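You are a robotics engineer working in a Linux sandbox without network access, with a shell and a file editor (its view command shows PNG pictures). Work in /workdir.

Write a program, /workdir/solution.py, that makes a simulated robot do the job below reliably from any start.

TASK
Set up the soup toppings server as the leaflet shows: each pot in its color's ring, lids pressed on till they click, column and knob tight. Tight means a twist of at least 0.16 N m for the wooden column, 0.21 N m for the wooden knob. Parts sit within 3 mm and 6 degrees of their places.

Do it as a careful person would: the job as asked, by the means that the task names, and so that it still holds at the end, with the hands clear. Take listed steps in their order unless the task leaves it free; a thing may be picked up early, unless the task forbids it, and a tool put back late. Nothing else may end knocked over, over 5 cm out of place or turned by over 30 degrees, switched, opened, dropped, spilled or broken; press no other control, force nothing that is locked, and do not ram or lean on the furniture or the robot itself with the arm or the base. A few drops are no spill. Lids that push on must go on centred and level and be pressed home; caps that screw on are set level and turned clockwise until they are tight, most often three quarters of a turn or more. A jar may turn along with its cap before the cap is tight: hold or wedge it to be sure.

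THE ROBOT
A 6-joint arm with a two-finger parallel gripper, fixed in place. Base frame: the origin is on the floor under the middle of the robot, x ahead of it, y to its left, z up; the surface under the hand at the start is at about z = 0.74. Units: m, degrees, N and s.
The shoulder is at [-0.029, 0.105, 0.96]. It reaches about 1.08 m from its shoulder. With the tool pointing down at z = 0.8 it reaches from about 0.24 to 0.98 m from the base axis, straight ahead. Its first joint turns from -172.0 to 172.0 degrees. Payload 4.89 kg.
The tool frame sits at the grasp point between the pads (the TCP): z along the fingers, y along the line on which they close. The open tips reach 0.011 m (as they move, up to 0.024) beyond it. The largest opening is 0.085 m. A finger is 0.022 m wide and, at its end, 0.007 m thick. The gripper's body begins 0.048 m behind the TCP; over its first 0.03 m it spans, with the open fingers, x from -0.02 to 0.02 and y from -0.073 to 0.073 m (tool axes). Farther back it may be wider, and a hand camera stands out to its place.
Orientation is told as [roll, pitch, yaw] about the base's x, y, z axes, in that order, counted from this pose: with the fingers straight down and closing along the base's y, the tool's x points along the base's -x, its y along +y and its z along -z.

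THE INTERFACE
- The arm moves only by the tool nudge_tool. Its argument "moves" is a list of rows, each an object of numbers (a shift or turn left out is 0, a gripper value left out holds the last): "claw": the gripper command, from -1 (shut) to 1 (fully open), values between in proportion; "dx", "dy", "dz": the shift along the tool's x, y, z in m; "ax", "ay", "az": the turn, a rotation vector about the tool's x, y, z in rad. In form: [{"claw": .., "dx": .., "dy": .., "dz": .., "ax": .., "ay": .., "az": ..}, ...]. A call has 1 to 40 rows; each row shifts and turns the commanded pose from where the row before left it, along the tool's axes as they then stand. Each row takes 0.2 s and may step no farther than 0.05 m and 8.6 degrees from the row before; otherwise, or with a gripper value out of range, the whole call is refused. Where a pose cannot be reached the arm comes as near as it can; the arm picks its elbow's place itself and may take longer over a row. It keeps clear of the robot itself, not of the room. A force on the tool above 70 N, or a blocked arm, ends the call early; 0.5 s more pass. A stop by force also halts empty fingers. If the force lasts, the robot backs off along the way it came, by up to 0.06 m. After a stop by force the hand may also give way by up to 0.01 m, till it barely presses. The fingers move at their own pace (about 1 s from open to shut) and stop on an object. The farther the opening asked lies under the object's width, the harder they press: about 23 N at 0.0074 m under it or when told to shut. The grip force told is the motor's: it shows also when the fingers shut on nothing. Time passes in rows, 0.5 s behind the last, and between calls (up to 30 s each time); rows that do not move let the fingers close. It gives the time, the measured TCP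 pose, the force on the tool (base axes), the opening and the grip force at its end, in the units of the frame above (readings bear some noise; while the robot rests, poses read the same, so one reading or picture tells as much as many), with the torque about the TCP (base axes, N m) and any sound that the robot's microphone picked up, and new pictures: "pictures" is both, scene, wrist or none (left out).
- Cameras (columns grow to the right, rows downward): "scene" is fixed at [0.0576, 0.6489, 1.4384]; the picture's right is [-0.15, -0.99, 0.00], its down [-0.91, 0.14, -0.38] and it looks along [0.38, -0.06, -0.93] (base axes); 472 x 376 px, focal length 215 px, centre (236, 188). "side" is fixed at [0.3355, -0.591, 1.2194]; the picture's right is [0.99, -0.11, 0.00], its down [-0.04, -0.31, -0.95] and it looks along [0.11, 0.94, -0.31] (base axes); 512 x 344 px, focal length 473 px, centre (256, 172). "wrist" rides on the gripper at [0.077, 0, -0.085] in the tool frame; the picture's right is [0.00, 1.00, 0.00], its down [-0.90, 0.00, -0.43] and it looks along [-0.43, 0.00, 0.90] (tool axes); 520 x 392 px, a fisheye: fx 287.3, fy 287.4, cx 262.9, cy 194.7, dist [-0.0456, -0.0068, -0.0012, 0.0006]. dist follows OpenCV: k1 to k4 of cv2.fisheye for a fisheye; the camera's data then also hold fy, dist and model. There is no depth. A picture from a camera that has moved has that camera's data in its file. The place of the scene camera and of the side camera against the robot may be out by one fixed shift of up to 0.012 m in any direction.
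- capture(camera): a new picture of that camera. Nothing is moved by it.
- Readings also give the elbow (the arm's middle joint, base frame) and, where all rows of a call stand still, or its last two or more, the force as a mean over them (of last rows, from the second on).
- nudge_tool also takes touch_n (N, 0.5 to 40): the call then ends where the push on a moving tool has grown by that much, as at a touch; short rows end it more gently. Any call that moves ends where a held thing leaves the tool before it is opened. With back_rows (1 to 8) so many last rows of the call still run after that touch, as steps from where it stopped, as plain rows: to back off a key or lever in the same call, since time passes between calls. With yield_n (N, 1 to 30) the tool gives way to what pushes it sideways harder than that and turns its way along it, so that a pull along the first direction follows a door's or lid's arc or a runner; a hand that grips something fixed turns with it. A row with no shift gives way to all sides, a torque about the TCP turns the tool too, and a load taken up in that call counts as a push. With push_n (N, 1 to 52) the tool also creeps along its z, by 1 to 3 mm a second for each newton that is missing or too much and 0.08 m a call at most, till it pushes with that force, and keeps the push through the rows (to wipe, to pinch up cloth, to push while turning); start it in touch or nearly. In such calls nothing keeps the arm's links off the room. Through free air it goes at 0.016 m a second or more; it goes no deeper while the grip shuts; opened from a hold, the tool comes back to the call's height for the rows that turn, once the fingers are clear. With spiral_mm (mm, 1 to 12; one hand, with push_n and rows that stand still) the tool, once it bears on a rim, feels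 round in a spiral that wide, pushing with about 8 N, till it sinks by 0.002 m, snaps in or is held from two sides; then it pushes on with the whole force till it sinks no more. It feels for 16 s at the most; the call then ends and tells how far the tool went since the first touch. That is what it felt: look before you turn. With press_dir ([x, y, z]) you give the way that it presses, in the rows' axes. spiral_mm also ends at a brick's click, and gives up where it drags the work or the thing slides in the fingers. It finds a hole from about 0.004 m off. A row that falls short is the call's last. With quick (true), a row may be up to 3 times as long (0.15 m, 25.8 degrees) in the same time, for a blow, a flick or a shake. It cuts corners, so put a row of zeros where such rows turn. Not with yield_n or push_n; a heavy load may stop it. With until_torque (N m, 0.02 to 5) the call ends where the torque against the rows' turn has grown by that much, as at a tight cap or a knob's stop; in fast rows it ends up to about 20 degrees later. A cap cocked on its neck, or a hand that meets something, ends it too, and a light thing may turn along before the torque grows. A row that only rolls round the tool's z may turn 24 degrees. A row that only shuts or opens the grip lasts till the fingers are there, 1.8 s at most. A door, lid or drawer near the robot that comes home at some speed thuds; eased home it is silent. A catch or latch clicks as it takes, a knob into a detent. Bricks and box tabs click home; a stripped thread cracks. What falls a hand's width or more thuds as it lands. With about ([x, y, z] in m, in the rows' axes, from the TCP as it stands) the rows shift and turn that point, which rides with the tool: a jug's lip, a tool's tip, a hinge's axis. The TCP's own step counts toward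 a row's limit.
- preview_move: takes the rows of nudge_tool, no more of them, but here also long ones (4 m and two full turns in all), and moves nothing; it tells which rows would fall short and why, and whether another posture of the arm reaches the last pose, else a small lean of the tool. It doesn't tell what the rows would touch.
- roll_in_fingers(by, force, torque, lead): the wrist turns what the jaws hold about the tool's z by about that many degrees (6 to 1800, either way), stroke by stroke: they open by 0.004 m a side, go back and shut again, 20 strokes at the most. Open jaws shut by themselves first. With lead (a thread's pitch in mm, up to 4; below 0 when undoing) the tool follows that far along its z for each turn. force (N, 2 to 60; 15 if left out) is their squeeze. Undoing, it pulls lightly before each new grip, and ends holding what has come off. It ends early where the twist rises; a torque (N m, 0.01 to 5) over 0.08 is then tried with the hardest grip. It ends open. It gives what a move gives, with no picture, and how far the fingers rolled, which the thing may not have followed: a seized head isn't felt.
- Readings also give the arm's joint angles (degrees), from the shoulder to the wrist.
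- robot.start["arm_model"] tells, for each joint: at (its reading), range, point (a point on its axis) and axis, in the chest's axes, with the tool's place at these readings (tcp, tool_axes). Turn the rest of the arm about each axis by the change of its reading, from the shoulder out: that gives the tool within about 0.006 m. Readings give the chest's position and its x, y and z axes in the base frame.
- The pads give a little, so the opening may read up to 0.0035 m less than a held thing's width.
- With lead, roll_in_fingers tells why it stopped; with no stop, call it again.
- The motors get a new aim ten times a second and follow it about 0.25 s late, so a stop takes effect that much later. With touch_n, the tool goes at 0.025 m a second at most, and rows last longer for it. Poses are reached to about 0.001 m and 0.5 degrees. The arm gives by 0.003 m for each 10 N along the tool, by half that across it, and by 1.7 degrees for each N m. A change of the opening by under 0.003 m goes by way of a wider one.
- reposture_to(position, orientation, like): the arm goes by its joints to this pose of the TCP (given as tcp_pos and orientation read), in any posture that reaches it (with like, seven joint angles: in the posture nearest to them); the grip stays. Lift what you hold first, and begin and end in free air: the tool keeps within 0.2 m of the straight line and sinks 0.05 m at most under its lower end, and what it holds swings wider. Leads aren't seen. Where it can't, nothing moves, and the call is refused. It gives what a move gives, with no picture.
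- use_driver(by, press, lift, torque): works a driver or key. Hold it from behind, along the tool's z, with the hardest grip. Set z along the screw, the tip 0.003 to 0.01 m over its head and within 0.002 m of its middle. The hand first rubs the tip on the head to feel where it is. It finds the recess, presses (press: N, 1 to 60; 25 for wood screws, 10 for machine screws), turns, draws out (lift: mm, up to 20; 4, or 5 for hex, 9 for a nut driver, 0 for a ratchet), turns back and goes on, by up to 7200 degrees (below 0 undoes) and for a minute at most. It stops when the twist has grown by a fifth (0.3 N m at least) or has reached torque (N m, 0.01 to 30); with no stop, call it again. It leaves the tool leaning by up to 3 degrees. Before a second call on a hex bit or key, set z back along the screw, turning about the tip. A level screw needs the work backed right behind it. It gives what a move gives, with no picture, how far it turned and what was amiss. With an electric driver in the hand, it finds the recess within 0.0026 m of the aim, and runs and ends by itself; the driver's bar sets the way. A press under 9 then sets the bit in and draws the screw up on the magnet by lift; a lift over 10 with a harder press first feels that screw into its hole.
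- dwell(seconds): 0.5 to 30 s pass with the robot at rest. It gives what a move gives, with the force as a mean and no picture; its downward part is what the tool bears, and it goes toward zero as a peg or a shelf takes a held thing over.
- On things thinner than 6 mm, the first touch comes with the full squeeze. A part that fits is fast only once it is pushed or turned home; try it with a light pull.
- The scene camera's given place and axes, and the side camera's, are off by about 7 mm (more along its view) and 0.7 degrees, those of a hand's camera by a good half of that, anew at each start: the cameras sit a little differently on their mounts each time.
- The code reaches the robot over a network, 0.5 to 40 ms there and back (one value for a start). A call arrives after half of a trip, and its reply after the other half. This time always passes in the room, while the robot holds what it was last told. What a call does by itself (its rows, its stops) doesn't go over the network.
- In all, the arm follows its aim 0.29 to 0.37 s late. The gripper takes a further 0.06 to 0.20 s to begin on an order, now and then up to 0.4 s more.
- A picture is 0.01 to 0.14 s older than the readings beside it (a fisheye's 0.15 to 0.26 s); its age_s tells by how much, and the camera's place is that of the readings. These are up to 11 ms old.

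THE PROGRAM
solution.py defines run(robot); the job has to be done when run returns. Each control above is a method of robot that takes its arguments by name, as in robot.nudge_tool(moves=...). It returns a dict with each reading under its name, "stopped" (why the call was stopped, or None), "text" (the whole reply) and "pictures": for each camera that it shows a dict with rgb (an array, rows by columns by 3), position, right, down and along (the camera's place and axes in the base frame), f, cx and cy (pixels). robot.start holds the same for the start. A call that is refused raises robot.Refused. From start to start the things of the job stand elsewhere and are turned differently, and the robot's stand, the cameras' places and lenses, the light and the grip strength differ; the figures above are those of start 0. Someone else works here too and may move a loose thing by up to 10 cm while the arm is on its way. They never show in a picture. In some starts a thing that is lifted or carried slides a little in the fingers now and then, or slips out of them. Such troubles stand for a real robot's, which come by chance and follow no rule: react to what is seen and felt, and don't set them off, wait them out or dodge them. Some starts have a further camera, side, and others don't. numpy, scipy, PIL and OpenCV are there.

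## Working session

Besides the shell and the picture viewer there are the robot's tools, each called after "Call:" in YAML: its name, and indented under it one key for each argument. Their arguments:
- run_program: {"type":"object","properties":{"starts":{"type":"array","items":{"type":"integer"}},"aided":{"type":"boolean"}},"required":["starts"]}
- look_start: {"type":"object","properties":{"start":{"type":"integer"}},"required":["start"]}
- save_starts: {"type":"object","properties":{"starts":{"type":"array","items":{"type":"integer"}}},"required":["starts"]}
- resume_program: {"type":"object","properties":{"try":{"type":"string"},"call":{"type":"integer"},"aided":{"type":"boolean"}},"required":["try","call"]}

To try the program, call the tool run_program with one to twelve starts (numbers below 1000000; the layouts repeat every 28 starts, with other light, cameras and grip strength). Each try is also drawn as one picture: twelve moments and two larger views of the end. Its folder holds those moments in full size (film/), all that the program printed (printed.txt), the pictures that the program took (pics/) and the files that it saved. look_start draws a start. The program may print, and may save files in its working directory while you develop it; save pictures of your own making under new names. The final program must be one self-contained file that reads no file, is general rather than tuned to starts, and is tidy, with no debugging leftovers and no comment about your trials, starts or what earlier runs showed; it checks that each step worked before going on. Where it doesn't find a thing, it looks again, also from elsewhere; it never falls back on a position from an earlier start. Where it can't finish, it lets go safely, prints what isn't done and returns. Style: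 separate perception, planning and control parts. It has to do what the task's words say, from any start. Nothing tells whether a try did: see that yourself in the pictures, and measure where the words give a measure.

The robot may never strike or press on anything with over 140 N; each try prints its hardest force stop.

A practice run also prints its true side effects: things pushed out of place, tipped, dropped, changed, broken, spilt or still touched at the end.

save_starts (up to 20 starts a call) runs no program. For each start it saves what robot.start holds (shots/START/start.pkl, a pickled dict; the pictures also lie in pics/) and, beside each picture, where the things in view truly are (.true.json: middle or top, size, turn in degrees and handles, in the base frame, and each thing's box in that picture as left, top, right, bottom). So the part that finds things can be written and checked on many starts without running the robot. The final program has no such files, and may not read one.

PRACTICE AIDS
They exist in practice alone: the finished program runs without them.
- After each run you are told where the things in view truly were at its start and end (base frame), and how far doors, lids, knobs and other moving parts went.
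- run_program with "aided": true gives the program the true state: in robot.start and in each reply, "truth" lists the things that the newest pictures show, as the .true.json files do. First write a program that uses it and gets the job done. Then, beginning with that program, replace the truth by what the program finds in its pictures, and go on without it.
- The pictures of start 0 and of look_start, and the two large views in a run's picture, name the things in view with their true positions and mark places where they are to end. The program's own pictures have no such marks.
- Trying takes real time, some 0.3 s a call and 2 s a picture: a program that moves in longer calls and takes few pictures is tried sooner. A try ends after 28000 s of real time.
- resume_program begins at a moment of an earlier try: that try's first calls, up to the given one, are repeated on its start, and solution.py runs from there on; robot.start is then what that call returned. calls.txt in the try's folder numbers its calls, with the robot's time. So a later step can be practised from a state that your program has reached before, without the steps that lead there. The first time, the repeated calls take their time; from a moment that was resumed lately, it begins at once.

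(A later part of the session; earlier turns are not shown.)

```bash
cd /workdir; ls; wc -l src/*.py; cat build.sh dbg.sh; cat src/a_head.py src/b_geometry.py src/c_parts.py
```

```text
__pycache__
build.sh
calib.pkl
calls.sh
dbg.sh
dbg_head.py
det.py
dev.py
devlib.py
e1.py
e2.py
e3.py
e4.py
e5.py
e6.py
e7.py
ed.py
exp.sh
exp_head.py
geo.py
hand.py
mont.py
pc.py
pics
pr.sh
runs
shots
sol.py
solution.py
src
src_bak17
src_bak18
src_bak20
src_bak21
src_bak22
start0
t_b2.py
t_b3.py
t_b4.py
t_b5.py
t_b6.py
t_bowl.py
t_c1.py
t_dark.py
t_dark2.py
t_dark3.py
t_det.py
t_f1.py
t_f2.py
t_g1.py
t_hold.py
t_lid.py
t_plan.py
t_r1.py
t_rim.py
t_s1.py
t_s2.py
t_s3.py
t_s4.py
t_sp.py
t_surv.py
t_v1.py
t_v10.py
t_v11.py
t_v12.py
t_v13.py
t_v2.py
t_v3.py
t_v4.py
t_v5.py
t_v6.py
t_v7.py
t_v8.py
t_v9.py
t_w1.py
t_w2.py
t_x1.py
tr.sh
v
var.sh
variant.py
variant2.py
    22 src/a_head.py
   224 src/b_geometry.py
   171 src/c_parts.py
   254 src/d_camera.py
   650 src/e_find.py
   140 src/f_fallen.py
    81 src/g_kinematics.py
   354 src/h_planner.py
   114 src/i_control.py
   197 src/k_lookout.py
   483 src/m_task.py
  2690 total
#!/bin/bash
cd /workdir; cat src/[a-z]_*.py > solution.py; cp solution.py sol.py
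#!/bin/bash
cd /workdir; ./build.sh; cat dbg_head.py >> solution.py; python3 -m py_compile solution.py
"""Assembles the soup toppings server in the leaflet's order.

Parts of this file:
  geometry     poses and the shapes of the parts
  perception   finding and measuring the parts in the pictures
  planning     grasps, view points and clearances
  control      arm and gripper moves
  task         the assembly steps, each with its checks

Lengths are in metres, angles in degrees, poses are 4 x 4 matrices in the base frame.
"""
import copy
import dataclasses
import functools
import itertools

import cv2
import numpy as np
from scipy.ndimage import minimum_filter
from scipy.optimize import linear_sum_assignment
from scipy.spatial.transform import Rotation


# ======================================================================================
# Geometry
# ======================================================================================

UP = np.array([0.0, 0.0, 1.0])


def unit(v):
    v = np.asarray(v, float)
    return v / np.maximum(np.linalg.norm(v, axis=-1, keepdims=True), 1e-12)


def wrap(angle, period=360.0):
    return (angle + period / 2) % period - period / 2


def heading(angle):
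    return np.array([np.cos(np.radians(angle)), np.sin(np.radians(angle)), 0.0])


def bearing(v):
    return float(np.degrees(np.arctan2(v[1], v[0])))


def angle_between(a, b):
    return float(np.degrees(np.arccos(np.clip(unit(a) @ unit(b), -1, 1))))


def frame(position=(0, 0, 0), axes=None):
    pose = np.eye(4)
    pose[:3, 3] = position
    if axes is not None:
        pose[:3, :3] = axes
    return pose


def shift(x=0.0, y=0.0, z=0.0):
    return frame((x, y, z))


def turn(axis, angle):
    return frame(axes=Rotation.from_euler(axis, angle, degrees=True).as_matrix())


def swing(a, b):
    """The smallest rotation matrix that takes direction a to direction b."""
    return Rotation.from_rotvec(unit(np.cross(a, b)) * np.radians(angle_between(a, b))).as_matrix()


def along(position, axis):
    """A pose with its z along the axis and its y level."""
    return frame(position) @ turn("z", bearing(axis)) @ turn("y", angle_between(axis, UP))


def inverse(pose):
    return frame(-pose[:3, :3].T @ pose[:3, 3], pose[:3, :3].T)


def apply(pose, points):
    return np.asarray(points, float) @ pose[:3, :3].T + pose[:3, 3]


def place_of(pose):
    return pose[:3, 3].copy()


def tilt_of(pose):
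    return angle_between(pose[:3, 2], UP)


def lean_of(pose):
    """How far the pose's z is from the vertical, either way up."""
    return abs(wrap(tilt_of(pose), 180))


def yaw_of(pose):
    return bearing(pose[:3, 0])


def moved(pose, offset):
    """The pose shifted along the base's axes."""
    return frame(pose[:3, 3] + offset, pose[:3, :3])


def raised(poses, height):
    return shift(z=height) @ poses


def flat_distance(a, b):
    return float(np.hypot(*(np.asarray(a)[:2] - np.asarray(b)[:2])))


def circle(radius, height=0.0, count=24):
    angles = np.linspace(0, 2 * np.pi, count, endpoint=False)
    return np.c_[radius * np.cos(angles), radius * np.sin(angles), np.full(count, height)]


class Shape:
    """A solid of revolution, given by its outline (radius, height) in millimetres.

    rims are the outline's corners that show as circles; sides are the outline's
    segments that show as silhouettes. Both default to all of them. A shape that is
    not opaque only bounds a slimmer thing beyond its last side, and is taken to hide nothing.
    """

    CELL = 0.00025
    MARGIN = 0.1

    def __init__(self, outline, rims=None, sides=None, opaque=True):
        self.outline, self.opaque = np.array(outline, float) / 1000, opaque
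        count = len(outline)
        self.rims = [i for i in range(count) if outline[i][0] > 0] if rims is None else rims
        rising = [i for i in range(count - 1) if outline[i + 1][1] > outline[i][1] and outline[i][0] > 0]
        self.sides = rising if sides is None else sides
        self.radius, self.height = self.outline.max(axis=0)
        self.foot = self.outline[:, 1].min()
        self.hull = np.concatenate([circle(r, h, 16) for r, h in self.outline])
        self.core = self.hull if opaque else self.hull[:16 * (max(self.sides) + 2)]
        cells = (self.outline - (0, self.foot - self.MARGIN)) / self.CELL
        air = np.ones((cells.max(axis=0) + self.MARGIN / self.CELL)[::-1].astype(int), np.uint8)
        cv2.fillPoly(air, [np.round(cells * 16).astype(np.int32)], 0, shift=4)
        self.field = cv2.distanceTransform(air, cv2.DIST_L2, cv2.DIST_MASK_PRECISE) * self.CELL

    @property
    def overturned(self):
        """The solid's pose when it is turned upside down in its own place."""
        return shift(z=self.height + self.foot) @ turn("x", 180)

    @property
    def stubby(self):
        return self.height < 4 * self.radius

    @functools.cache
    def skin(self, spacing):
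        """Points all over the solid's surface; one that is not opaque counts as no thicker than at its foot."""
        corners = np.minimum(self.outline, (self.radius if self.opaque else self.outline[1, 0], np.inf))
        return np.concatenate([circle(r, h, int(2 * np.pi * r / spacing) + 1)
                               for a, b in zip(corners, np.roll(corners, -1, axis=0)) if a[0] + b[0] > 0
                               for r, h in np.linspace(a, b, int(np.linalg.norm(b - a) / spacing) + 1, endpoint=False)])

    def distance(self, points):
        """How far points in the solid's own frame are from it: 0 inside, MARGIN or more if far."""
        r = (np.hypot(points[..., 0], points[..., 1]) / self.CELL + 0.5).astype(int)
        h = ((points[..., 2] - self.foot + self.MARGIN) / self.CELL + 0.5).astype(int)
        rows, cols = self.field.shape
        return self.field[np.clip(h, 0, rows - 1), np.minimum(r, cols - 1)]

    def hides(self, points, eye):
        """Which points the solid hides from the eye (all in the solid's own frame)."""
        rays = unit(eye - points)
        middle = np.array([0, 0, (self.height + self.foot) / 2])
        reach = np.hypot(self.radius, self.height - middle[2])
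        ahead = np.sum((middle - points) * rays, axis=1)
        half = np.sqrt(np.maximum(reach ** 2 - np.sum((middle - points) ** 2, axis=1) + ahead ** 2, 0))
        near = (half > 0) & (ahead + half > 0) & self.opaque
        start = np.maximum(ahead - half, 0)[near, None]
        steps = start + ((ahead + half)[near, None] - start) * np.linspace(0, 1, 48) ** 1.4
        hidden = np.zeros(len(points), bool)
        hidden[near] = self.distance(points[near, None] + steps[..., None] * rays[near, None]).min(axis=1) == 0
        return hidden

    def edges(self, eye, spacing):
        """Points on the edges as seen from the eye, with their tangents and outward directions."""
        found = [np.zeros((3, 0, 3))]
        for i in self.rims:
            r, h = self.outline[i]
            a = np.linspace(0, 2 * np.pi, max(12, int(2 * np.pi * r / spacing)), endpoint=False)
            radial = np.c_[np.cos(a), np.sin(a), 0 * a]
            before = unit(self.outline[i] - self.outline[i - 1])
            after = unit(self.outline[(i + 1) % len(self.outline)] - self.outline[i])
            out_h, out_r = unit(before + after) * (-1, 1)
            found.append((r * radial + h * UP, np.cross(UP, radial), out_r * radial + abs(out_h) * UP))
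        for i in self.sides:
            (r0, h0), (r1, h1) = self.outline[i], self.outline[i + 1]
            slope = (r1 - r0) / (h1 - h0)
            cosine = (r0 + slope * (eye[2] - h0)) / max(np.hypot(eye[0], eye[1]), 1e-9)
            count = int(np.hypot(r1 - r0, h1 - h0) / spacing)
            if abs(cosine) > 0.95 or count < 1:
                continue
            h = h0 + (h1 - h0) * (np.arange(count)[:, None] + 0.5) / count
            for sign in (-1, 1):
                radial = heading(bearing(eye) + sign * np.degrees(np.arccos(cosine)))
                ones = np.ones((count, 1))
                found.append(((r0 + slope * (h - h0)) * radial + h * UP,
                              ones * unit(slope * radial + UP), ones * unit(radial - slope * UP)))
        return [np.concatenate(column) for column in zip(*found)]


class Bowl:
    """Half an ellipsoid that is open toward -y. Like a Shape it gives its edges, but it hides nothing."""

    def __init__(self, centre, radii):
        self.centre, self.radii = np.array(centre) / 1000, np.array(radii) / 1000

    @staticmethod
    def hides(points, _eye):
        return np.zeros(len(points), bool)

    def edges(self, eye, spacing):
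        eye = (eye - self.centre) / self.radii
        ring = circle(1.0, count=int(2 * np.pi * self.radii.max() / spacing))
        back, rim = ring @ swing(UP, eye).T, ring[:, [0, 2, 1]]
        back, rim = back[back[:, 1] > 0], rim[(rim @ eye > 0) | (eye[1] < 0)]
        points, tangents = np.r_[back, rim], np.r_[np.cross(eye, back), np.cross((0, 1, 0), rim)]
        return points * self.radii + self.centre, unit(tangents * self.radii), points


def lying_stance(shape, yaw):
    """The pose of a solid that lies with its middle at the origin and its top toward the yaw."""
    return turn("z", yaw) @ turn("y", 90) @ shift(z=-shape.height / 2)


def tube(inner, outer, height, **options):
    return Shape([(inner, 0), (outer, 0), (outer, height), (inner, height)], **options)


def body_of(shape):
    """A body is a list of shapes, each with its pose in the body."""
    return [(shape, np.eye(4))]


def solids_of(body, pose):
    return [(shape, pose @ local) for shape, local in body]


# ======================================================================================
# The parts and the scene
# ======================================================================================

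# The server's frame lies in the middle of its top, with x toward the yellow ring.
# In the leaflet the pots' labels face its -y, and the spoons' bowls spread along its x.
TABLE_GUESS = 0.74
TABLE_DEPTH, TABLE_WIDTH = 0.80, 1.32
WALL_GAP = 0.05    # walls may stand this near the table's back and sides
BOARD = 0.008
SLAB_HEIGHT = 0.022
SLAB = Shape([(0, -22), (113, -22), (113, -1), (112.2, 0), (0, 0)], rims=[3], sides=[])
STUD = Shape([(0, 0), (2.5, 0), (2.5, 10), (0, 10)], rims=[], sides=[])
RING = tube(26, 29.3, 10)
SOCKET = tube(6.2, 8.5, 28, rims=[2, 3])
RING_PLACES = [shift(*0.0732 * heading(60 * i)) for i in range(6)]
SOCKET_PLACES = [shift(*0.0982 * heading(90 + 120 * i)) for i in range(3)]
SERVER = body_of(SLAB) + body_of(STUD) + [(RING, p) for p in RING_PLACES] + [(SOCKET, p) for p in SOCKET_PLACES]
HUES = {"yellow": 42, "green": 112, "red": 359, "blue": 216, "orange": 22, "purple": 288}

# Each part's frame lies in the middle of its foot.
SHAPES = {
    "pot": Shape([(0, 0), (25, 0), (24.9, 46.2), (22.6, 47.5), (22.6, 42), (0, 42)], rims=[1, 2, 3], sides=[1]),
    "lid": Shape([(26, 0), (29.3, 0), (29.3, 1), (29.3, 9), (28.5, 9.7), (17.5, 9.7), (17.5, 8), (26, 8)],
                 rims=[2, 4, 5], sides=[2]),
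    "column": Shape([(0, 0), (12, 0), (12, 105), (2.5, 105), (2.5, 121), (0, 121)], rims=[1, 2, 4]),
    "dish": Shape([(3.3, 0), (34, 0), (50.2, 22), (46, 22), (30, 4), (3.3, 4)], rims=[2, 5], sides=[]),
    "knob": Shape([(0, 0), (9, 0), (9, 20), (14, 27), (14, 41), (9, 46), (0, 46)], rims=[1, 3, 4, 5]),
    "spoon": Shape([(0, 0), (4.4, 0), (4.4, 66), (2, 68), (2, 84), (11.5, 93), (11.5, 106), (0, 115)],
                   rims=[1], sides=[1, 3], opaque=False),
}
# Seen from above, a spoon that lies shows its bowl's full width.
FLAT_SPOON = Shape([(0, 0), (4.4, 0), (4.4, 66), (2, 68), (2, 85), (6.3, 88), (9.3, 93), (10.6, 98), (10.6, 103),
                    (9.3, 108), (6.3, 112.5), (0, 115.3)], rims=[1], sides=[1, 3, 4, 5, 6, 7, 8, 9, 10], opaque=False)
COUNTS = {"pot": 6, "lid": 6, "dish": 1, "column": 1, "spoon": 3, "knob": 1}
RING_PLAY = 0.001
LID_SEAT = 0.0402
STACK_SEATS = {"column": 0.0, "dish": 0.105, "knob": 0.109}
THREAD_PITCH = 0.001
HOLDER = tube(6.3, 8.8, 28, rims=[1, 2, 3], sides=[1])
LABEL_ARC = 118.0
BOWL = Bowl((0, -2.3, 100.3), (11, 4.1, 15))

# The leaflet's frame lies in the middle of its lower edge, with x pointing behind it.
LEAFLET_WIDTH, LEAFLET_LENGTH = 0.42, 0.305
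LEAFLET_SLOPE = turn("y", 29.0)[:3, 2]


@dataclasses.dataclass(eq=False)
class Part:
    kind: str
    pose: np.ndarray
    colour: str = ""
    views: list = dataclasses.field(default_factory=list)
    match: float = 0.0
    in_holder: bool = False
    placed: bool = False
    strayed: bool = False    # it has been found elsewhere, and may be either way up
    perched: bool = False    # it rests on or against another thing, at any slant

    @property
    def name(self):
        return f"{self.colour} {self.kind}".strip()

    @property
    def shape(self):
        return SHAPES[self.kind]

    @property
    def body(self):
        if self.kind == "spoon" and (self.lying or self.perched):
            return body_of(FLAT_SPOON)
        return body_of(self.shape) + (body_of(HOLDER) if self.in_holder else [])

    @property
    def middle(self):
        return apply(self.pose, self.shape.height / 2 * UP)

    @property
    def lowest(self):
        return apply(self.pose, self.shape.core)[:, 2].min()

    @property
    def lying(self):
        return lean_of(self.pose) > 45

    @property
    def upside_down(self):
        return tilt_of(self.pose) > 135


@dataclasses.dataclass
class Scene:
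    """What is known of the things on the table."""
    server: np.ndarray
    leaflet: np.ndarray = None
    parts: list = dataclasses.field(default_factory=list)
    holders: list = dataclasses.field(default_factory=list)      # where spoons have been taken from
    clearings: list = dataclasses.field(default_factory=list)    # where broad parts have stood level
    table_top: np.ndarray = None

    @property
    def table(self):
        return self.server[2, 3] - SLAB_HEIGHT

    def all_of(self, kind):
        return [part for part in self.parts if part.kind == kind]

    def loose(self, kind):
        return [part for part in self.all_of(kind) if not part.placed]

    def move_server(self, pose):
        for part in self.parts:
            if part.placed:
                part.pose = pose @ inverse(self.server) @ part.pose
        self.server = pose

    def vacate(self, part):
        """Notes that the part is gone from its place, which is now free."""
        if part.in_holder:
            self.holders.append(part.pose)
        elif part.shape.radius > 0.02 and lean_of(part.pose) < 1 and part.lowest < self.table + BOARD + 0.002:
            self.clearings.append(shift(*part.pose[:2, 3], part.lowest))
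        part.in_holder, part.placed, part.perched, part.views = False, False, False, []

    def solids(self, without=None):
        found = solids_of(SERVER, self.server)
        for part in self.parts:
            if part is not without:
                found += solids_of(part.body, part.pose)
        return found + [(HOLDER, pose) for pose in self.holders]

    def distance(self, points, without=None):
        """How far points are from the nearest known thing."""
        gaps = [shape.distance(apply(inverse(pose), points)) for shape, pose in self.solids(without)]
        return np.min(gaps + [self.leaflet_distance(points)], axis=0)

    def edge_distance(self, points, front=False):
        """How far points are inside the table's back and side edges and, if asked, its front edge."""
        if self.table_top is None:
            return np.full(points.shape[:-1], np.inf)
        x, y, _ = np.moveaxis(apply(inverse(self.table_top), points), -1, 0)
        return np.minimum(TABLE_DEPTH / 2 - (np.abs(x) if front else x), TABLE_WIDTH / 2 - np.abs(y))

    def leaflet_distance(self, points):
        """How far points are from the leaflet, which stands like a tent."""
        if self.leaflet is None:
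            return np.full(points.shape[:-1], np.inf)
        x, y, z = np.moveaxis(apply(inverse(self.leaflet), points), -1, 0)
        back, _, top = LEAFLET_LENGTH * LEAFLET_SLOPE
        face = (np.abs(x - back) - back) * LEAFLET_SLOPE[2] + z * LEAFLET_SLOPE[0]
        return np.hypot(np.maximum(np.maximum(face, z - top), 0), np.maximum(np.abs(y) - LEAFLET_WIDTH / 2, 0))


def fingertip_reach(opening):
    """How far the fingertips stand beyond the TCP; they advance as the linkage closes."""
    return float(np.interp(opening, [0, 0.024, 0.049, 0.058, 0.07, 0.085],
                           [0.0243, 0.0240, 0.0212, 0.0193, 0.0162, 0.0108]))


def gripper_boxes(opening):
    """Boxes (low corner, high corner) in the tool frame that cover what the gripper hides."""
    half, tip = opening / 2, fingertip_reach(opening)
    boxes = [((-0.038, -0.04, -0.14), (0.038, 0.04, -0.095)), ((-0.021, -0.073, -0.095), (0.021, 0.073, -0.05))]
    for y0, y1, x, z0, z1 in ((half + 0.0005, half + 0.009, 0.012, tip - 0.04, tip + 0.001),
                              (half + 0.002, half + 0.016, 0.012, tip - 0.04, tip - 0.006),
                              (half * 0.7, half + 0.033, 0.017, -0.06, tip - 0.038)):
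        boxes += [((-x, y0, z0), (x, y1, z1)), ((-x, -y1, z0), (x, -y0, z1))]
    return np.array(boxes)
```

```bash
cd /workdir; cat src/d_camera.py; sed -n 1,330p src/e_find.py
```

```text
# ======================================================================================
# Perception: cameras and edge fitting
# ======================================================================================

class View:
    """One picture with its camera. For the hand camera, mount corrects the camera's given pose."""

    def __init__(self, picture, tool=None, opening=None, mount=None):
        self.rgb = np.asarray(picture["rgb"])
        self.image = cv2.GaussianBlur(self.rgb.astype(np.float32), (0, 0), 0.6)
        axes = np.array([picture["right"], picture["down"], picture["along"]], float).T
        self.given = frame(picture["position"], Rotation.from_matrix(axes).as_matrix())
        self.mount = np.eye(4) if mount is None else mount
        self.focal = np.array([picture["f"], picture.get("fy", picture["f"])], float)
        self.centre = np.array([picture["cx"], picture["cy"]], float)
        self.dist = picture["dist"] if picture.get("model") == "fisheye" else None
        self.tool, self.opening = tool, opening

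    def free(self):
        """The pixels that show the room, not the gripper or the lens's rim."""
        rows, cols = self.rgb.shape[:2]
        pixels = np.mgrid[:rows:4, :cols:4][::-1].transpose(1, 2, 0) + 1.5
        free = self.in_picture(pixels, 2) & ~self.behind_gripper(self.eye + self.rays(pixels))
        free = cv2.erode(free.astype(np.float32), np.ones((3, 3)))
        return cv2.resize(free, (cols, rows), interpolation=cv2.INTER_NEAREST)

    def masked(self, solids):
        """This view without the pixels that the solids cover."""
        view = copy.copy(self)
        view.free = self.free.copy()
        for shape, pose in solids:
            pixels = self.project(apply(pose, shape.hull))
            if self.in_picture(pixels).any():
                cv2.fillConvexPoly(view.free, cv2.convexHull(pixels.astype(np.int32)), 0)
        return view

    def from_tool(self):
        """This view with the tool's frame in place of the base frame."""
        view = copy.copy(self)
        view.given, view.tool = inverse(self.tool) @ self.given, np.eye(4)
        return view

    @property
    def pose(self):
        return self.given @ self.mount

    @property
    def eye(self):
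        return place_of(self.pose)

    def _bend(self, theta):
        square = theta * theta
        k = self.dist
        return 1 + square * (k[0] + square * (k[1] + square * (k[2] + square * k[3])))

    def project(self, points):
        q = apply(inverse(self.pose), points)
        if self.dist is None:
            scale = 1 / np.maximum(q[..., 2], 1e-3)
        else:
            r = np.maximum(np.hypot(q[..., 0], q[..., 1]), 1e-9)
            theta = np.minimum(np.arctan2(r, q[..., 2]), 1.6)
            scale = theta * self._bend(theta) / r
        return self.centre + self.focal * q[..., :2] * scale[..., None]

    def rays(self, pixels):
        xy = (np.asarray(pixels, float) - self.centre) / self.focal
        if self.dist is None:
            depth = np.ones(xy.shape[:-1])
        else:
            bent = np.maximum(np.linalg.norm(xy, axis=-1), 1e-9)
            theta = bent
            for _ in range(8):
                theta = bent / self._bend(theta)
            depth = bent / np.tan(theta)
        return unit(np.concatenate([xy, depth[..., None]], axis=-1)) @ self.pose[:3, :3].T

    def on_level(self, pixels, z):
        """Where the pixels' rays meet the level plane at height z."""
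        rays = self.rays(pixels)
        return self.eye + rays * ((z - self.eye[2]) / np.minimum(rays[..., 2:], -1e-3))

    def in_picture(self, pixels, margin=4):
        rows, cols = self.rgb.shape[:2]
        inside = ((pixels >= margin) & (pixels <= (cols - 1 - margin, rows - 1 - margin))).all(axis=-1)
        if self.dist is not None:
            inside &= np.linalg.norm(pixels - self.centre, axis=-1) < 0.98 * self.focal[0] - margin
        return inside

    def behind_gripper(self, points):
        """Which points the gripper hides."""
        hidden = np.zeros(points.shape[:-1], bool)
        if self.tool is None:
            return hidden
        to_tool = inverse(self.tool)
        eye = apply(to_tool, self.eye)
        spans = apply(to_tool, points) - eye
        spans = np.where(np.abs(spans) < 1e-9, 1e-9, spans)
        for low, high in gripper_boxes(self.opening):
            a, b = (low - eye) / spans, (high - eye) / spans
            enter, leave = np.minimum(a, b).max(axis=-1), np.maximum(a, b).min(axis=-1)
            hidden |= (enter < leave) & (enter < 1) & (leave > 0)
        return hidden

    def shows(self, points, margin=4):
        return self.in_picture(self.project(points), margin) & ~self.behind_gripper(points)

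    def sample(self, pixels, image=None):
        """The picture's values at any array of pixel positions."""
        image = self.image if image is None else image
        flat = pixels.reshape(-1, 2).astype(np.float32)
        grid = np.zeros((len(flat) // 1024 + 1, 1024, 2), np.float32)
        grid.reshape(-1, 2)[:len(flat)] = flat
        values = cv2.remap(image, grid, None, cv2.INTER_LINEAR, borderMode=cv2.BORDER_REPLICATE)
        return values.reshape((-1,) + image.shape[2:])[:len(flat)].reshape(pixels.shape[:-1] + image.shape[2:])


def visible_edges(body, pose, view, others=(), spacing=0.002):
    """The edge points of a body (shapes with their poses in it) that the view shows, with tangents."""
    solids = solids_of(body, pose)
    points, tangents, outward = [], [], []
    for shape, where in solids:
        p, t, n = shape.edges(apply(inverse(where), view.eye), spacing)
        points.append(apply(where, p))
        tangents.append(t @ where[:3, :3].T)
        outward.append(n @ where[:3, :3].T)
    points, tangents, outward = map(np.concatenate, (points, tangents, outward))
    keep = view.shows(points)
    lifted = points + 0.0005 * outward
    for shape, where in solids + list(others):
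        back = inverse(where)
        keep[keep] = ~shape.hides(apply(back, lifted[keep]), apply(back, view.eye))
    return points[keep], tangents[keep]


class EdgeProbe:
    """The colour edges that cross the normals of a body's projected outline in one view."""

    STEP = 0.5

    def __init__(self, view, points, tangents, reach, contrast):
        self.view, self.points = view, points
        pixels = view.project(points)
        course = unit(view.project(points + 1e-4 * tangents) - pixels)
        normals = course[:, ::-1] * (1, -1)
        # Pixels that an edge moves along its normal for each metre that its point moves.
        self.gain = np.stack([np.sum((view.project(points + 1e-4 * axis) - pixels) * normals, axis=1)
                              for axis in np.eye(3)], axis=1) / 1e-4
        self.steps = np.arange(-reach, reach + self.STEP / 2, self.STEP)
        wide = np.arange(-reach - 1, reach + 1 + self.STEP / 2, self.STEP)
        line = pixels[:, None] + wide[None, :, None] * normals[:, None]
        left, middle, right = (view.sample(line + side * course[:, None]) for side in (-1.2, 0, 1.2))
        mean = (left + middle + right) / 3
        light = np.sqrt(np.clip(mean[:, 1:-1].mean(axis=2), 30, None) / 120)
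        across = np.linalg.norm(mean[:, 2:] - mean[:, :-2], axis=2) / light
        askew = np.linalg.norm(right - left, axis=2)[:, 1:-1] / 2.4 / light
        a, b, c = across[:, :-2], across[:, 1:-1], across[:, 2:]
        peak = (b >= a) & (b > c)
        self.offsets = self.steps + self.STEP * np.where(peak, (a - c) / np.minimum(a - 2 * b + c, -1e-6) / 2, 0)
        clear = np.maximum(b - 1.5 * askew[:, 1:-1], 0)
        self.strength = np.where(peak, clear ** 2 / (clear ** 2 + contrast ** 2), 0)
        self.strength *= np.sqrt(b / np.maximum(b.max(axis=1, keepdims=True), 1e-6)) * 0.5 + 0.5

    def pull(self, offsets, blur):
        """Toward which offset each point is drawn from its present one, and how firmly."""
        weights = self.strength * np.exp(-0.5 * ((self.offsets - offsets[:, None]) / blur) ** 2)
        total = weights.sum(axis=1)
        return (weights * self.offsets).sum(axis=1) / (total + 1e-9), total / (total + 0.25)

    def support(self, offsets, blur):
        """The mean edge strength for each row of candidate offsets."""
        kernel = np.exp(-0.5 * ((self.offsets[:, None] - self.steps[None, :, None]) / blur) ** 2)
        table = (kernel * self.strength[:, None]).max(axis=2)
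        index = np.round((offsets - self.steps[0]) / self.STEP).astype(int)
        inside = (index >= 0) & (index < len(self.steps))
        return (table[np.arange(len(table)), np.clip(index, 0, len(self.steps) - 1)] * inside).sum(axis=-1)


def nudged(pose, change):
    """The pose shifted by change[:3] and turned about its origin by the rotation vector change[3:]."""
    return frame(place_of(pose) + change[:3], Rotation.from_rotvec(change[3:]).as_matrix() @ pose[:3, :3])


def edge_probes(body, pose, views, reach, others=(), contrast=10.0, spacing=0.002):
    probes = []
    for view in views:
        points, tangents = visible_edges(body, pose, view, others, spacing)
        if len(points) > 3:
            probes.append(EdgeProbe(view, points, tangents, reach, contrast))
    return probes


def edge_score(body, pose, views, blur=0.9, **options):
    """The share of the body's outline that lies on edges of the pictures."""
    probes = edge_probes(body, pose, views, np.ceil(2 * blur + 1), **options)
    total = sum(len(p.points) for p in probes)
    return sum(p.support(np.zeros(len(p.points)), blur) for p in probes) / max(total, 30)


def fit_edges(body, pose, views, spread, blurs=(2.5, 1.5, 1.0, 0.7), mount_spread=None, prior=None, **options):
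    """Moves the body onto the pictures' edges; returns its pose.

    spread is how far the pose may be from the prior: x, y, z in metres, then the turns about them
    in degrees. With mount_spread (metres, degrees) the views' camera mount is fitted too.
    """
    sigma = np.r_[spread[:3], np.radians(spread[3:])]
    if mount_spread is not None:
        sigma = np.r_[sigma, [mount_spread[0]] * 3, [np.radians(mount_spread[1])] * 3]
    stiffness = 1 / np.maximum(sigma, 1e-7) ** 2
    prior = pose if prior is None else prior
    for blur in blurs:
        probes = edge_probes(body, pose, views, np.ceil(2.5 * blur + 1), **options)
        if not probes:
            break
        jacobians = []
        for p in probes:
            columns = [p.gain, np.cross(p.points - place_of(pose), p.gain)]
            if mount_spread is not None:
                axes = p.view.given[:3, :3]
                columns += [-p.gain @ axes, -np.cross(p.points - p.view.eye, p.gain) @ axes]
            jacobians.append(np.hstack(columns))
        away = np.r_[place_of(pose) - place_of(prior), Rotation.from_matrix(pose[:3, :3] @ prior[:3, :3].T).as_rotvec()]
        if mount_spread is not None:
            mount = views[0].mount
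            away = np.r_[away, place_of(mount), Rotation.from_matrix(mount[:3, :3]).as_rotvec()]
        change = np.zeros(len(sigma))
        for _ in range(10):
            normal, right = np.diag(stiffness), -stiffness * away
            for p, jacobian in zip(probes, jacobians):
                target, weight = p.pull(jacobian @ change, blur)
                weighted = jacobian.T * weight / (2.0 + blur ** 2)
                normal, right = normal + weighted @ jacobian, right + weighted @ target
            change = np.linalg.solve(normal, right)
        pose = nudged(pose, change[:6])
        if mount_spread is not None:
            mount = nudged(views[0].mount, change[6:])
            for view in views:
                view.mount = mount
    return pose


def slide_search(body, pose, views, span, step=0.001, axes=np.eye(3)[:2], blur=1.2, **options):
    """The body's pose after the best shift along the given axes, each by up to span."""
    nearest = min(np.linalg.norm(view.eye - place_of(pose)) / view.focal[0] for view in views)
    probes = edge_probes(body, pose, views, np.ceil(1.5 * span / nearest + 2), **options)
    ticks = np.arange(-span, span + step / 2, step)
    shifts = np.array(list(itertools.product(ticks, repeat=len(axes)))) @ axes
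    if not probes:
        return pose
    score = sum(p.support(shifts @ p.gain.T, blur) for p in probes)
    return moved(pose, shifts[np.argmax(score)])



# ======================================================================================
# Perception: finding and measuring the things
# ======================================================================================

def ramp(values, low, high):
    return np.clip((values - low) / (high - low), 0, 1)


def to_hsv(rgb):
    """Hue in degrees, saturation and value from 0 to 1."""
    flat = np.asarray(rgb, np.float32).reshape(-1, 1, 3) / 255
    return np.moveaxis(cv2.cvtColor(flat, cv2.COLOR_RGB2HSV).reshape(np.shape(rgb)), -1, 0)


def chroma(rgb):
    """The colour without its brightness."""
    levels = np.log(rgb + 8)
    return levels - levels.mean(axis=-1, keepdims=True)


def paleness(rgb):
    _, saturation, value = to_hsv(rgb)
    return ramp(saturation, 0.36, 0.22) * ramp(value, 0.15, 0.3)


def tint(rgb, colour):
    """How much each pixel has the colour's hue."""
    hue, saturation, _ = to_hsv(rgb)
    width = {"yellow": 10, "orange": 9, "red": 12}.get(colour, 30)
    return np.exp(-0.5 * (wrap(hue - HUES[colour]) / width) ** 2) * ramp(saturation, 0.12, 0.4)


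def wood_colour(view):
    rgb = view.image[::5, ::5][view.free[::5, ::5] > 0]
    hue, saturation, value = to_hsv(rgb)
    wood = (hue > 10) & (hue < 45) & (saturation > 0.3) & (saturation < 0.75) & (value > 0.2)
    return np.median(rgb[wood] if wood.sum() > 20 else rgb, axis=0)


def relative_levels(view):
    """The logarithm of each pixel's colour over that of the table's wood."""
    return np.log((view.image + 8) / (wood_colour(view) + 8)).astype(np.float32)


def vividness(view):
    hue, _, value = to_hsv(view.image)
    white = paleness(view.image) * ramp(value, 0.45, 0.65) * ramp(np.abs(wrap(hue - HUES["purple"])), 60, 90)
    apart = np.linalg.norm(chroma(view.image) - chroma(wood_colour(view)), axis=2)
    return ramp(apart, 0.12, 0.35) * (1 - white)


def plainness(view):
    return paleness(view.image)


def whiteness(view):
    return relative_levels(view)[..., 2]


def darkness(view):
    """How much darker each pixel is than the wood round it."""
    grey = np.array([0.3, 0.59, 0.11])
    around = np.minimum(cv2.medianBlur((view.rgb @ grey).astype(np.uint8), 51), 1.15 * wood_colour(view) @ grey)
    return ramp(np.log((around + 8) / (view.image @ grey + 8)), 0.05, 0.6)


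def dark_wood(view):
    """How much each pixel is both darker and redder than the wood round it; a shadow is only darker."""
    red, green, _ = cv2.split(cv2.GaussianBlur(view.image, (0, 0), 1.0) + 4)
    ratio = np.clip(300 * np.log(red / green), 0, 255).astype(np.uint8)
    return np.sqrt(darkness(view) * ramp((ratio.astype(float) - cv2.medianBlur(ratio, 51)) / 300, 0.01, 0.11))


def greyness(view):
    """How much less coloured each pixel is than the wood round it."""
    saturation = to_hsv(view.image)[1]
    return ramp(cv2.medianBlur((255 * saturation).astype(np.uint8), 51) / 255 - saturation, 0.05, 0.3)


@functools.lru_cache(maxsize=32)
def woodiness(view):
    apart = np.linalg.norm(chroma(view.image) - chroma(wood_colour(view)), axis=2)
    return ramp(relative_levels(view).mean(axis=2), -0.9, -0.6) * ramp(apart, 0.4, 0.25)


def edge_directions(image, faint):
    """At each pixel, the cosine and sine of twice the edge normal's direction; they shrink where the edge is faint."""
    gx, gy = cv2.Sobel(image, -1, 1, 0, scale=1 / 8), cv2.Sobel(image, -1, 0, 1, scale=1 / 8)
    xx, yy, xy = (np.einsum("ijk,ijk->ij", a, b) for a, b in ((gx, gx), (gy, gy), (gx, gy)))
    return np.dstack([xx - yy, 2 * xy]) / (xx + yy + faint ** 2)[..., None]


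class Plan:
    """A square grid on the table, onto which pictures are laid as if seen from above."""

    COARSE = 8

    def __init__(self, centre, half, cell=0.0025):
        self.cell = cell
        count = int(np.ceil(2 * half / cell / self.COARSE))
        ticks = (np.arange(count) - (count - 1) / 2) * cell * self.COARSE
        self.coarse = np.stack(np.meshgrid(centre[0] + ticks, centre[1] + ticks), axis=-1)
        self.xy = self.fine(self.coarse)

    def fine(self, values):
        return cv2.resize(values.astype(np.float32), None, fx=self.COARSE, fy=self.COARSE)

    def lay(self, view, image, z):
        """The image's values on the level z, and how well the view shows each cell."""
        points = np.dstack([self.coarse, np.full(self.coarse.shape[:2], z)])
        pixels = self.fine(view.project(points))
        steepness = self.fine(unit(points - view.eye)[..., 2] ** 4)
        return (cv2.remap(image.astype(np.float32), pixels, None, cv2.INTER_LINEAR),
                cv2.remap(view.free, pixels, None, cv2.INTER_NEAREST) * steepness)

    def offsets(self, radius):
        """The places (x, y, 0) of a kernel's cells."""
        size = int(radius / self.cell) + 2
        y, x = np.mgrid[-size:size + 1, -size:size + 1] * self.cell
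        return np.dstack([x, y, 0 * x])

    @staticmethod
    def _filter(values, kernel):
        return cv2.filter2D(values.astype(np.float32), -1, kernel.astype(np.float32), borderType=cv2.BORDER_CONSTANT)

    def mosaic(self, views, images, z):
        """The images laid on the level z: their weighted sum and the sum of the weights."""
        laid = [self.lay(view, image, z) for view, image in zip(views, images)]
        return sum(values * weight for values, weight in laid), sum(weight for _, weight in laid)

    def mean(self, mosaic, kernel):
        """The mosaic's mean over the kernel's area round every cell."""
        return self._filter(mosaic[0], kernel) / (self._filter(mosaic[1], kernel) + 0.03 * kernel.sum())

    def band(self, inner, outer):
        radius = np.linalg.norm(self.offsets(outer), axis=2)
        return (radius >= inner) & (radius <= outer)

    def quarters(self, inner, outer):
        x, y, _ = np.moveaxis(self.offsets(outer), 2, 0)
        return [self.band(inner, outer) & side for side in (x >= abs(y), -x >= abs(y), y >= abs(x), -y >= abs(x))]

    def circle_votes(self, views, images, z, size):
        """How much of a circle round each cell runs along edges of the pictures."""
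        laid = [self.lay(view, image, z) for view, image in zip(views, images)]
        straight, diagonal = cv2.split(sum(edge_directions(values, 0.06) * weight[..., None] for values, weight in laid))
        weight = sum(weight for _, weight in laid)
        x, y, _ = np.moveaxis(self.offsets(size + self.cell), 2, 0)
        radius, angle = np.hypot(x, y), np.arctan2(y, x)
        kernel = np.exp(-0.5 * ((radius - size) / (0.6 * self.cell)) ** 2)
        kernel /= kernel.sum()
        votes = self._filter(straight, kernel * np.cos(2 * angle)) + self._filter(diagonal, kernel * np.sin(2 * angle))
        return votes / (self._filter(weight, kernel) + 0.15)

    def peaks(self, score, apart, least, count):
        """The cells with the highest scores, best first."""
        left, found = score.copy(), []
        while len(found) < count and left.max() > least:
            found.append(np.unravel_index(np.argmax(left), left.shape))
            left[np.linalg.norm(self.xy - self.xy[found[-1]], axis=-1) < apart] = -np.inf
        return found


RING_TOPS = np.array([apply(place, circle(0.0277, 0.008)) for place in RING_PLACES])


def ring_tints(pose, view):
    """How much of each ring has its own colour in the picture."""
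    points = apply(pose, RING_TOPS)
    rgb, seen = view.sample(view.project(points)), view.shows(points)
    return np.array([np.mean(tint(rgb[i], colour) * seen[i]) for i, colour in enumerate(HUES)])


def find_server(view, table):
    """The server's rough pose from one picture, with a score; (None, 0) where it does not show."""
    plan = Plan(view.on_level(view.centre, table), 0.8, 0.004)
    pale = plan.mosaic([view], [paleness(view.image)], table + SLAB_HEIGHT)
    contrast = plan.mean(pale, plan.band(0, 0.11)) - plan.mean(pale, plan.band(0.122, 0.145))
    best = None, 0.0
    for cell in plan.peaks(contrast, 0.08, 0.15, 5):
        pose = shift(*plan.xy[cell], table + SLAB_HEIGHT)
        for step, yaws in ((0.0, range(0, 360, 6)), (0.006, (-6, 0, 6)), (0.003, (-3, 0, 3)), (0.0015, (-1, 0, 1))):
            shifts = set(itertools.product((-step, 0, step), (-step, 0, step), (0,)))
            pose = max((moved(pose, s) @ turn("z", yaw) for s in sorted(shifts) for yaw in yaws),
                       key=lambda p: ring_tints(p, view).sum())
        score = float(np.sort(ring_tints(pose, view))[:4].mean())
        if score > best[1]:
            best = pose, score
    return best


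def showing(views, server):
    """The views that show most of the server."""
    return [view for view in views if view.shows(apply(server, circle(SLAB.radius))).mean() > 0.6]


def fit_server(server, views, others):
    """The server's pose fitted to the views from a rough one."""
    server = slide_search(SERVER, server, views, 0.016, step=0.002, blur=2.5, spacing=0.004, others=others)
    return fit_edges(SERVER, server, views, (0.01, 0.01, 0, 0, 0, 3), (4, 2.5, 1.5, 1), spacing=0.004, others=others)


def calibrate(server, views):
    """The server's pose and the hand camera's mount, fitted to views from several sides."""
    server = fit_edges(SERVER, server, views, (0.01, 0.01, 0.005, 0, 0, 3), blurs=(6, 4), spacing=0.004)
    server = fit_edges(SERVER, server, views, (0.01, 0.01, 0.01, 0, 0, 3), blurs=(4, 2.5, 1.5, 1, 0.7),
                       mount_spread=(0.004, 0.5), spacing=0.003)
    return server, views[0].mount


def server_is_at(server, views, others):
    """Whether the views show the server at this pose."""
    pose = fit_edges(SERVER, server, views, (0.003, 0.003, 0, 0, 0, 1), (4, 2, 1), spacing=0.003, others=others)
    match = edge_score(SERVER, pose, views, spacing=0.003, others=others)
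    print("SERVER", np.round(place_of(inverse(server) @ pose) * 1000, 1), round(wrap(yaw_of(pose) - yaw_of(server)), 2), round(match, 2))
    return match > 0.25 and np.linalg.norm(apply(pose, RING_TOPS) - apply(server, RING_TOPS), axis=2).max() < 0.003


def fit_border(views, images, pose, marks, stages):
    """The pose near the given one at which the images are highest inside a flat thing's border and lowest outside.

    marks are points on the border, each with its inward direction. Each stage of the search has
    a step, the counts of steps along x and y, an angle and the count of turns by that angle.
    """
    def score(poses, inset):
        points = np.array([[point + inset * np.array(inward), point - inset * np.array(inward)] for point, inward in marks])
        points = np.einsum("nij,pkj->npki", poses[:, :3, :3], points) + poses[:, None, None, :3, 3]
        total = count = 0
        for view, image in zip(views, images):
            pixels = view.project(points)
            values, seen = view.sample(pixels, np.float32(image)), view.sample(pixels, view.free).min(axis=2)
            seen *= view.in_picture(pixels).all(axis=2)
            total, count = total + (values[..., 0] - values[..., 1]) * seen, count + seen
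        return (total / (count + 0.3)).mean(axis=1)

    for step, counts, twist, turns in stages:
        grid = itertools.product(*(range(-n, n + 1) for n in counts + (turns,)))
        twists = {k: turn("z", k * twist) for k in range(-turns, turns + 1)}
        poses = np.array([pose @ shift(i * step, j * step) @ twists[k] for i, j, k in grid])
        pose = poses[np.argmax(score(poses, step + 0.002))]
    return pose


def find_leaflet(views, server, facing):
    """The pose of the leaflet that stands somewhere behind the server."""
    half = LEAFLET_WIDTH / 2
    marks = [(np.array([0, y, 0]), LEAFLET_SLOPE) for y in np.linspace(-0.9 * half, 0.9 * half, 8)]
    marks += [(s * LEAFLET_SLOPE + (0, side * half, 0), (0, -side, 0)) for s in (0.02, 0.05, 0.08) for side in (-1, 1)]
    images = [paleness(view.image) * ramp(whiteness(view), 0.3, 0.6) for view in views]
    guess = raised(frame(place_of(server)), -SLAB_HEIGHT) @ turn("z", facing) @ shift(0.28)
    stages = (0.02, (9, 11), 5.0, 6), (0.007, (3, 3), 1.5, 3), (0.002, (4, 4), 0.4, 4)
    return fit_border(views, images, guess, marks, stages)


def find_table_top(views, leaflet):
    """The pose of the table top's middle, with x toward its back, where the leaflet stands."""
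    half = np.array([TABLE_DEPTH, TABLE_WIDTH, 0]) / 2
    marks = [(half * (side * np.array(normal) + share * np.array(course)), -side * np.array(normal))
             for normal, course in itertools.permutations([(1, 0, 0), (0, 1, 0)])
             for side in (-1, 1) for share in (-0.9, -0.7, -0.5, 0.5, 0.7, 0.9)]
    stages = (0.025, (6, 8), 3.0, 5), (0.007, (4, 4), 0.8, 4)
    redness = [np.log(np.maximum(view.image[..., 0] - view.image[..., 1], 0) + 20) for view in views]
    return fit_border(views, redness, leaflet @ shift(-TABLE_DEPTH / 4), marks, stages)


@dataclasses.dataclass
class Look:
    """How a kind of part stands out from the table."""
    feature: object
    surface: object           # which pixels may show it, whatever lies round it
    bands: list               # height, the band that has the feature, and the bands that have not
    rim: tuple = ()           # radius and height of a clear circle
    may_lean: bool = False    # it may rest with one side on a board's edge
    lying: object = None      # its feature when it lies on its side, if it can
    may_flip: bool = False    # its outline tells when it is upside down
    contrast: float = 10.0    # the colour step that makes an edge
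    match: float = 0.33       # the least share of its outline that must lie on edges


LOOKS = {
    "pot": Look(vividness, vividness, [(0.015, (0, 0.022), (0.035, 0.05)), (0.045, (0, 0.024), (0.03, 0.045))],
                (0.025, 0.0475), may_lean=True, lying=vividness),
    "lid": Look(whiteness, plainness, [(0.011, (0.019, 0.027), (0, 0.013), (0.034, 0.042))],
                (0.029, 0.010), may_lean=True, may_flip=True, match=0.4),
    "dish": Look(whiteness, plainness, [(0.02, (0, 0.045), (0.056, 0.07))],
                 (0.05, 0.022), may_lean=True, may_flip=True, match=0.42),
    "column": Look(dark_wood, dark_wood, [(h, (0, 0.01), (0.018, 0.032)) for h in (0.015, 0.04, 0.065, 0.09)], lying=dark_wood),
    "spoon": Look(dark_wood, plainness, [(h, (0, 0.007), (0.012, 0.022)) for h in (0.01, 0.022)], lying=greyness, match=0.3),
    "knob": Look(dark_wood, dark_wood, [(0.01, (0, 0.009), (0.018, 0.03)), (0.03, (0, 0.013), (0.02, 0.032))],
                 (0.014, 0.036), lying=dark_wood, may_flip=True, contrast=5.0, match=0.36),
}


def free_cells(kind, views, plan, scene, without):
    """Where on the table a part of this kind may be, given the known things."""
    size = SHAPES[kind].radius
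    wood = plan.mosaic(views, [woodiness(view) for view in views], scene.table)
    free = plan.mean(wood, plan.band(size + 0.004, size + 0.05)) > 0.3
    cells = np.dstack([plan.xy, np.full(free.shape, scene.table)])
    free &= (scene.leaflet_distance(cells) > 0.01) & (scene.edge_distance(cells, front=True) > -0.01)
    for shape, pose in scene.solids(without):
        free &= np.linalg.norm(plan.xy - apply(pose, shape.height / 2 * UP)[:2], axis=2) > shape.radius + 0.006
    return free


def spot_standing(kind, views, plan, table, allowed, count):
    """Rough poses where the pictures suggest a standing part of this kind, best first."""
    look = LOOKS[kind]
    features = [look.feature(view) for view in views]
    contrasts = []
    for height, inside, *outside in look.bands:
        mosaic = plan.mosaic(views, features, table + BOARD / 2 + height)
        areas = [plan.band(*band) for band in outside] if look.rim else plan.quarters(*outside[0])
        around = np.max([plan.mean(mosaic, area) for area in areas], axis=0)
        contrasts.append(np.clip(plan.mean(mosaic, plan.band(*inside)) - around, 0, 1))
    score = (np.mean(contrasts, axis=0) + np.min(contrasts, axis=0)) / 2
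    if look.rim:
        levels = [relative_levels(view) for view in views]
        radius, height = look.rim
        votes = np.max([plan.circle_votes(views, levels, table + foot + height, radius) for foot in (0, BOARD)], axis=0)
        score = np.sqrt(cv2.dilate(score, np.ones((3, 3))) * np.maximum(votes, 0))
    return [shift(*plan.xy[cell], table + BOARD / 2) for cell in plan.peaks(score * allowed, 0.03, 0.1, count)]


def spot_lying(kind, views, plan, table, allowed, count):
    """The same for a part that lies on its side."""
    shape = SHAPES[kind]
    level = table + BOARD / 2 + shape.core[:, 0].max()
```

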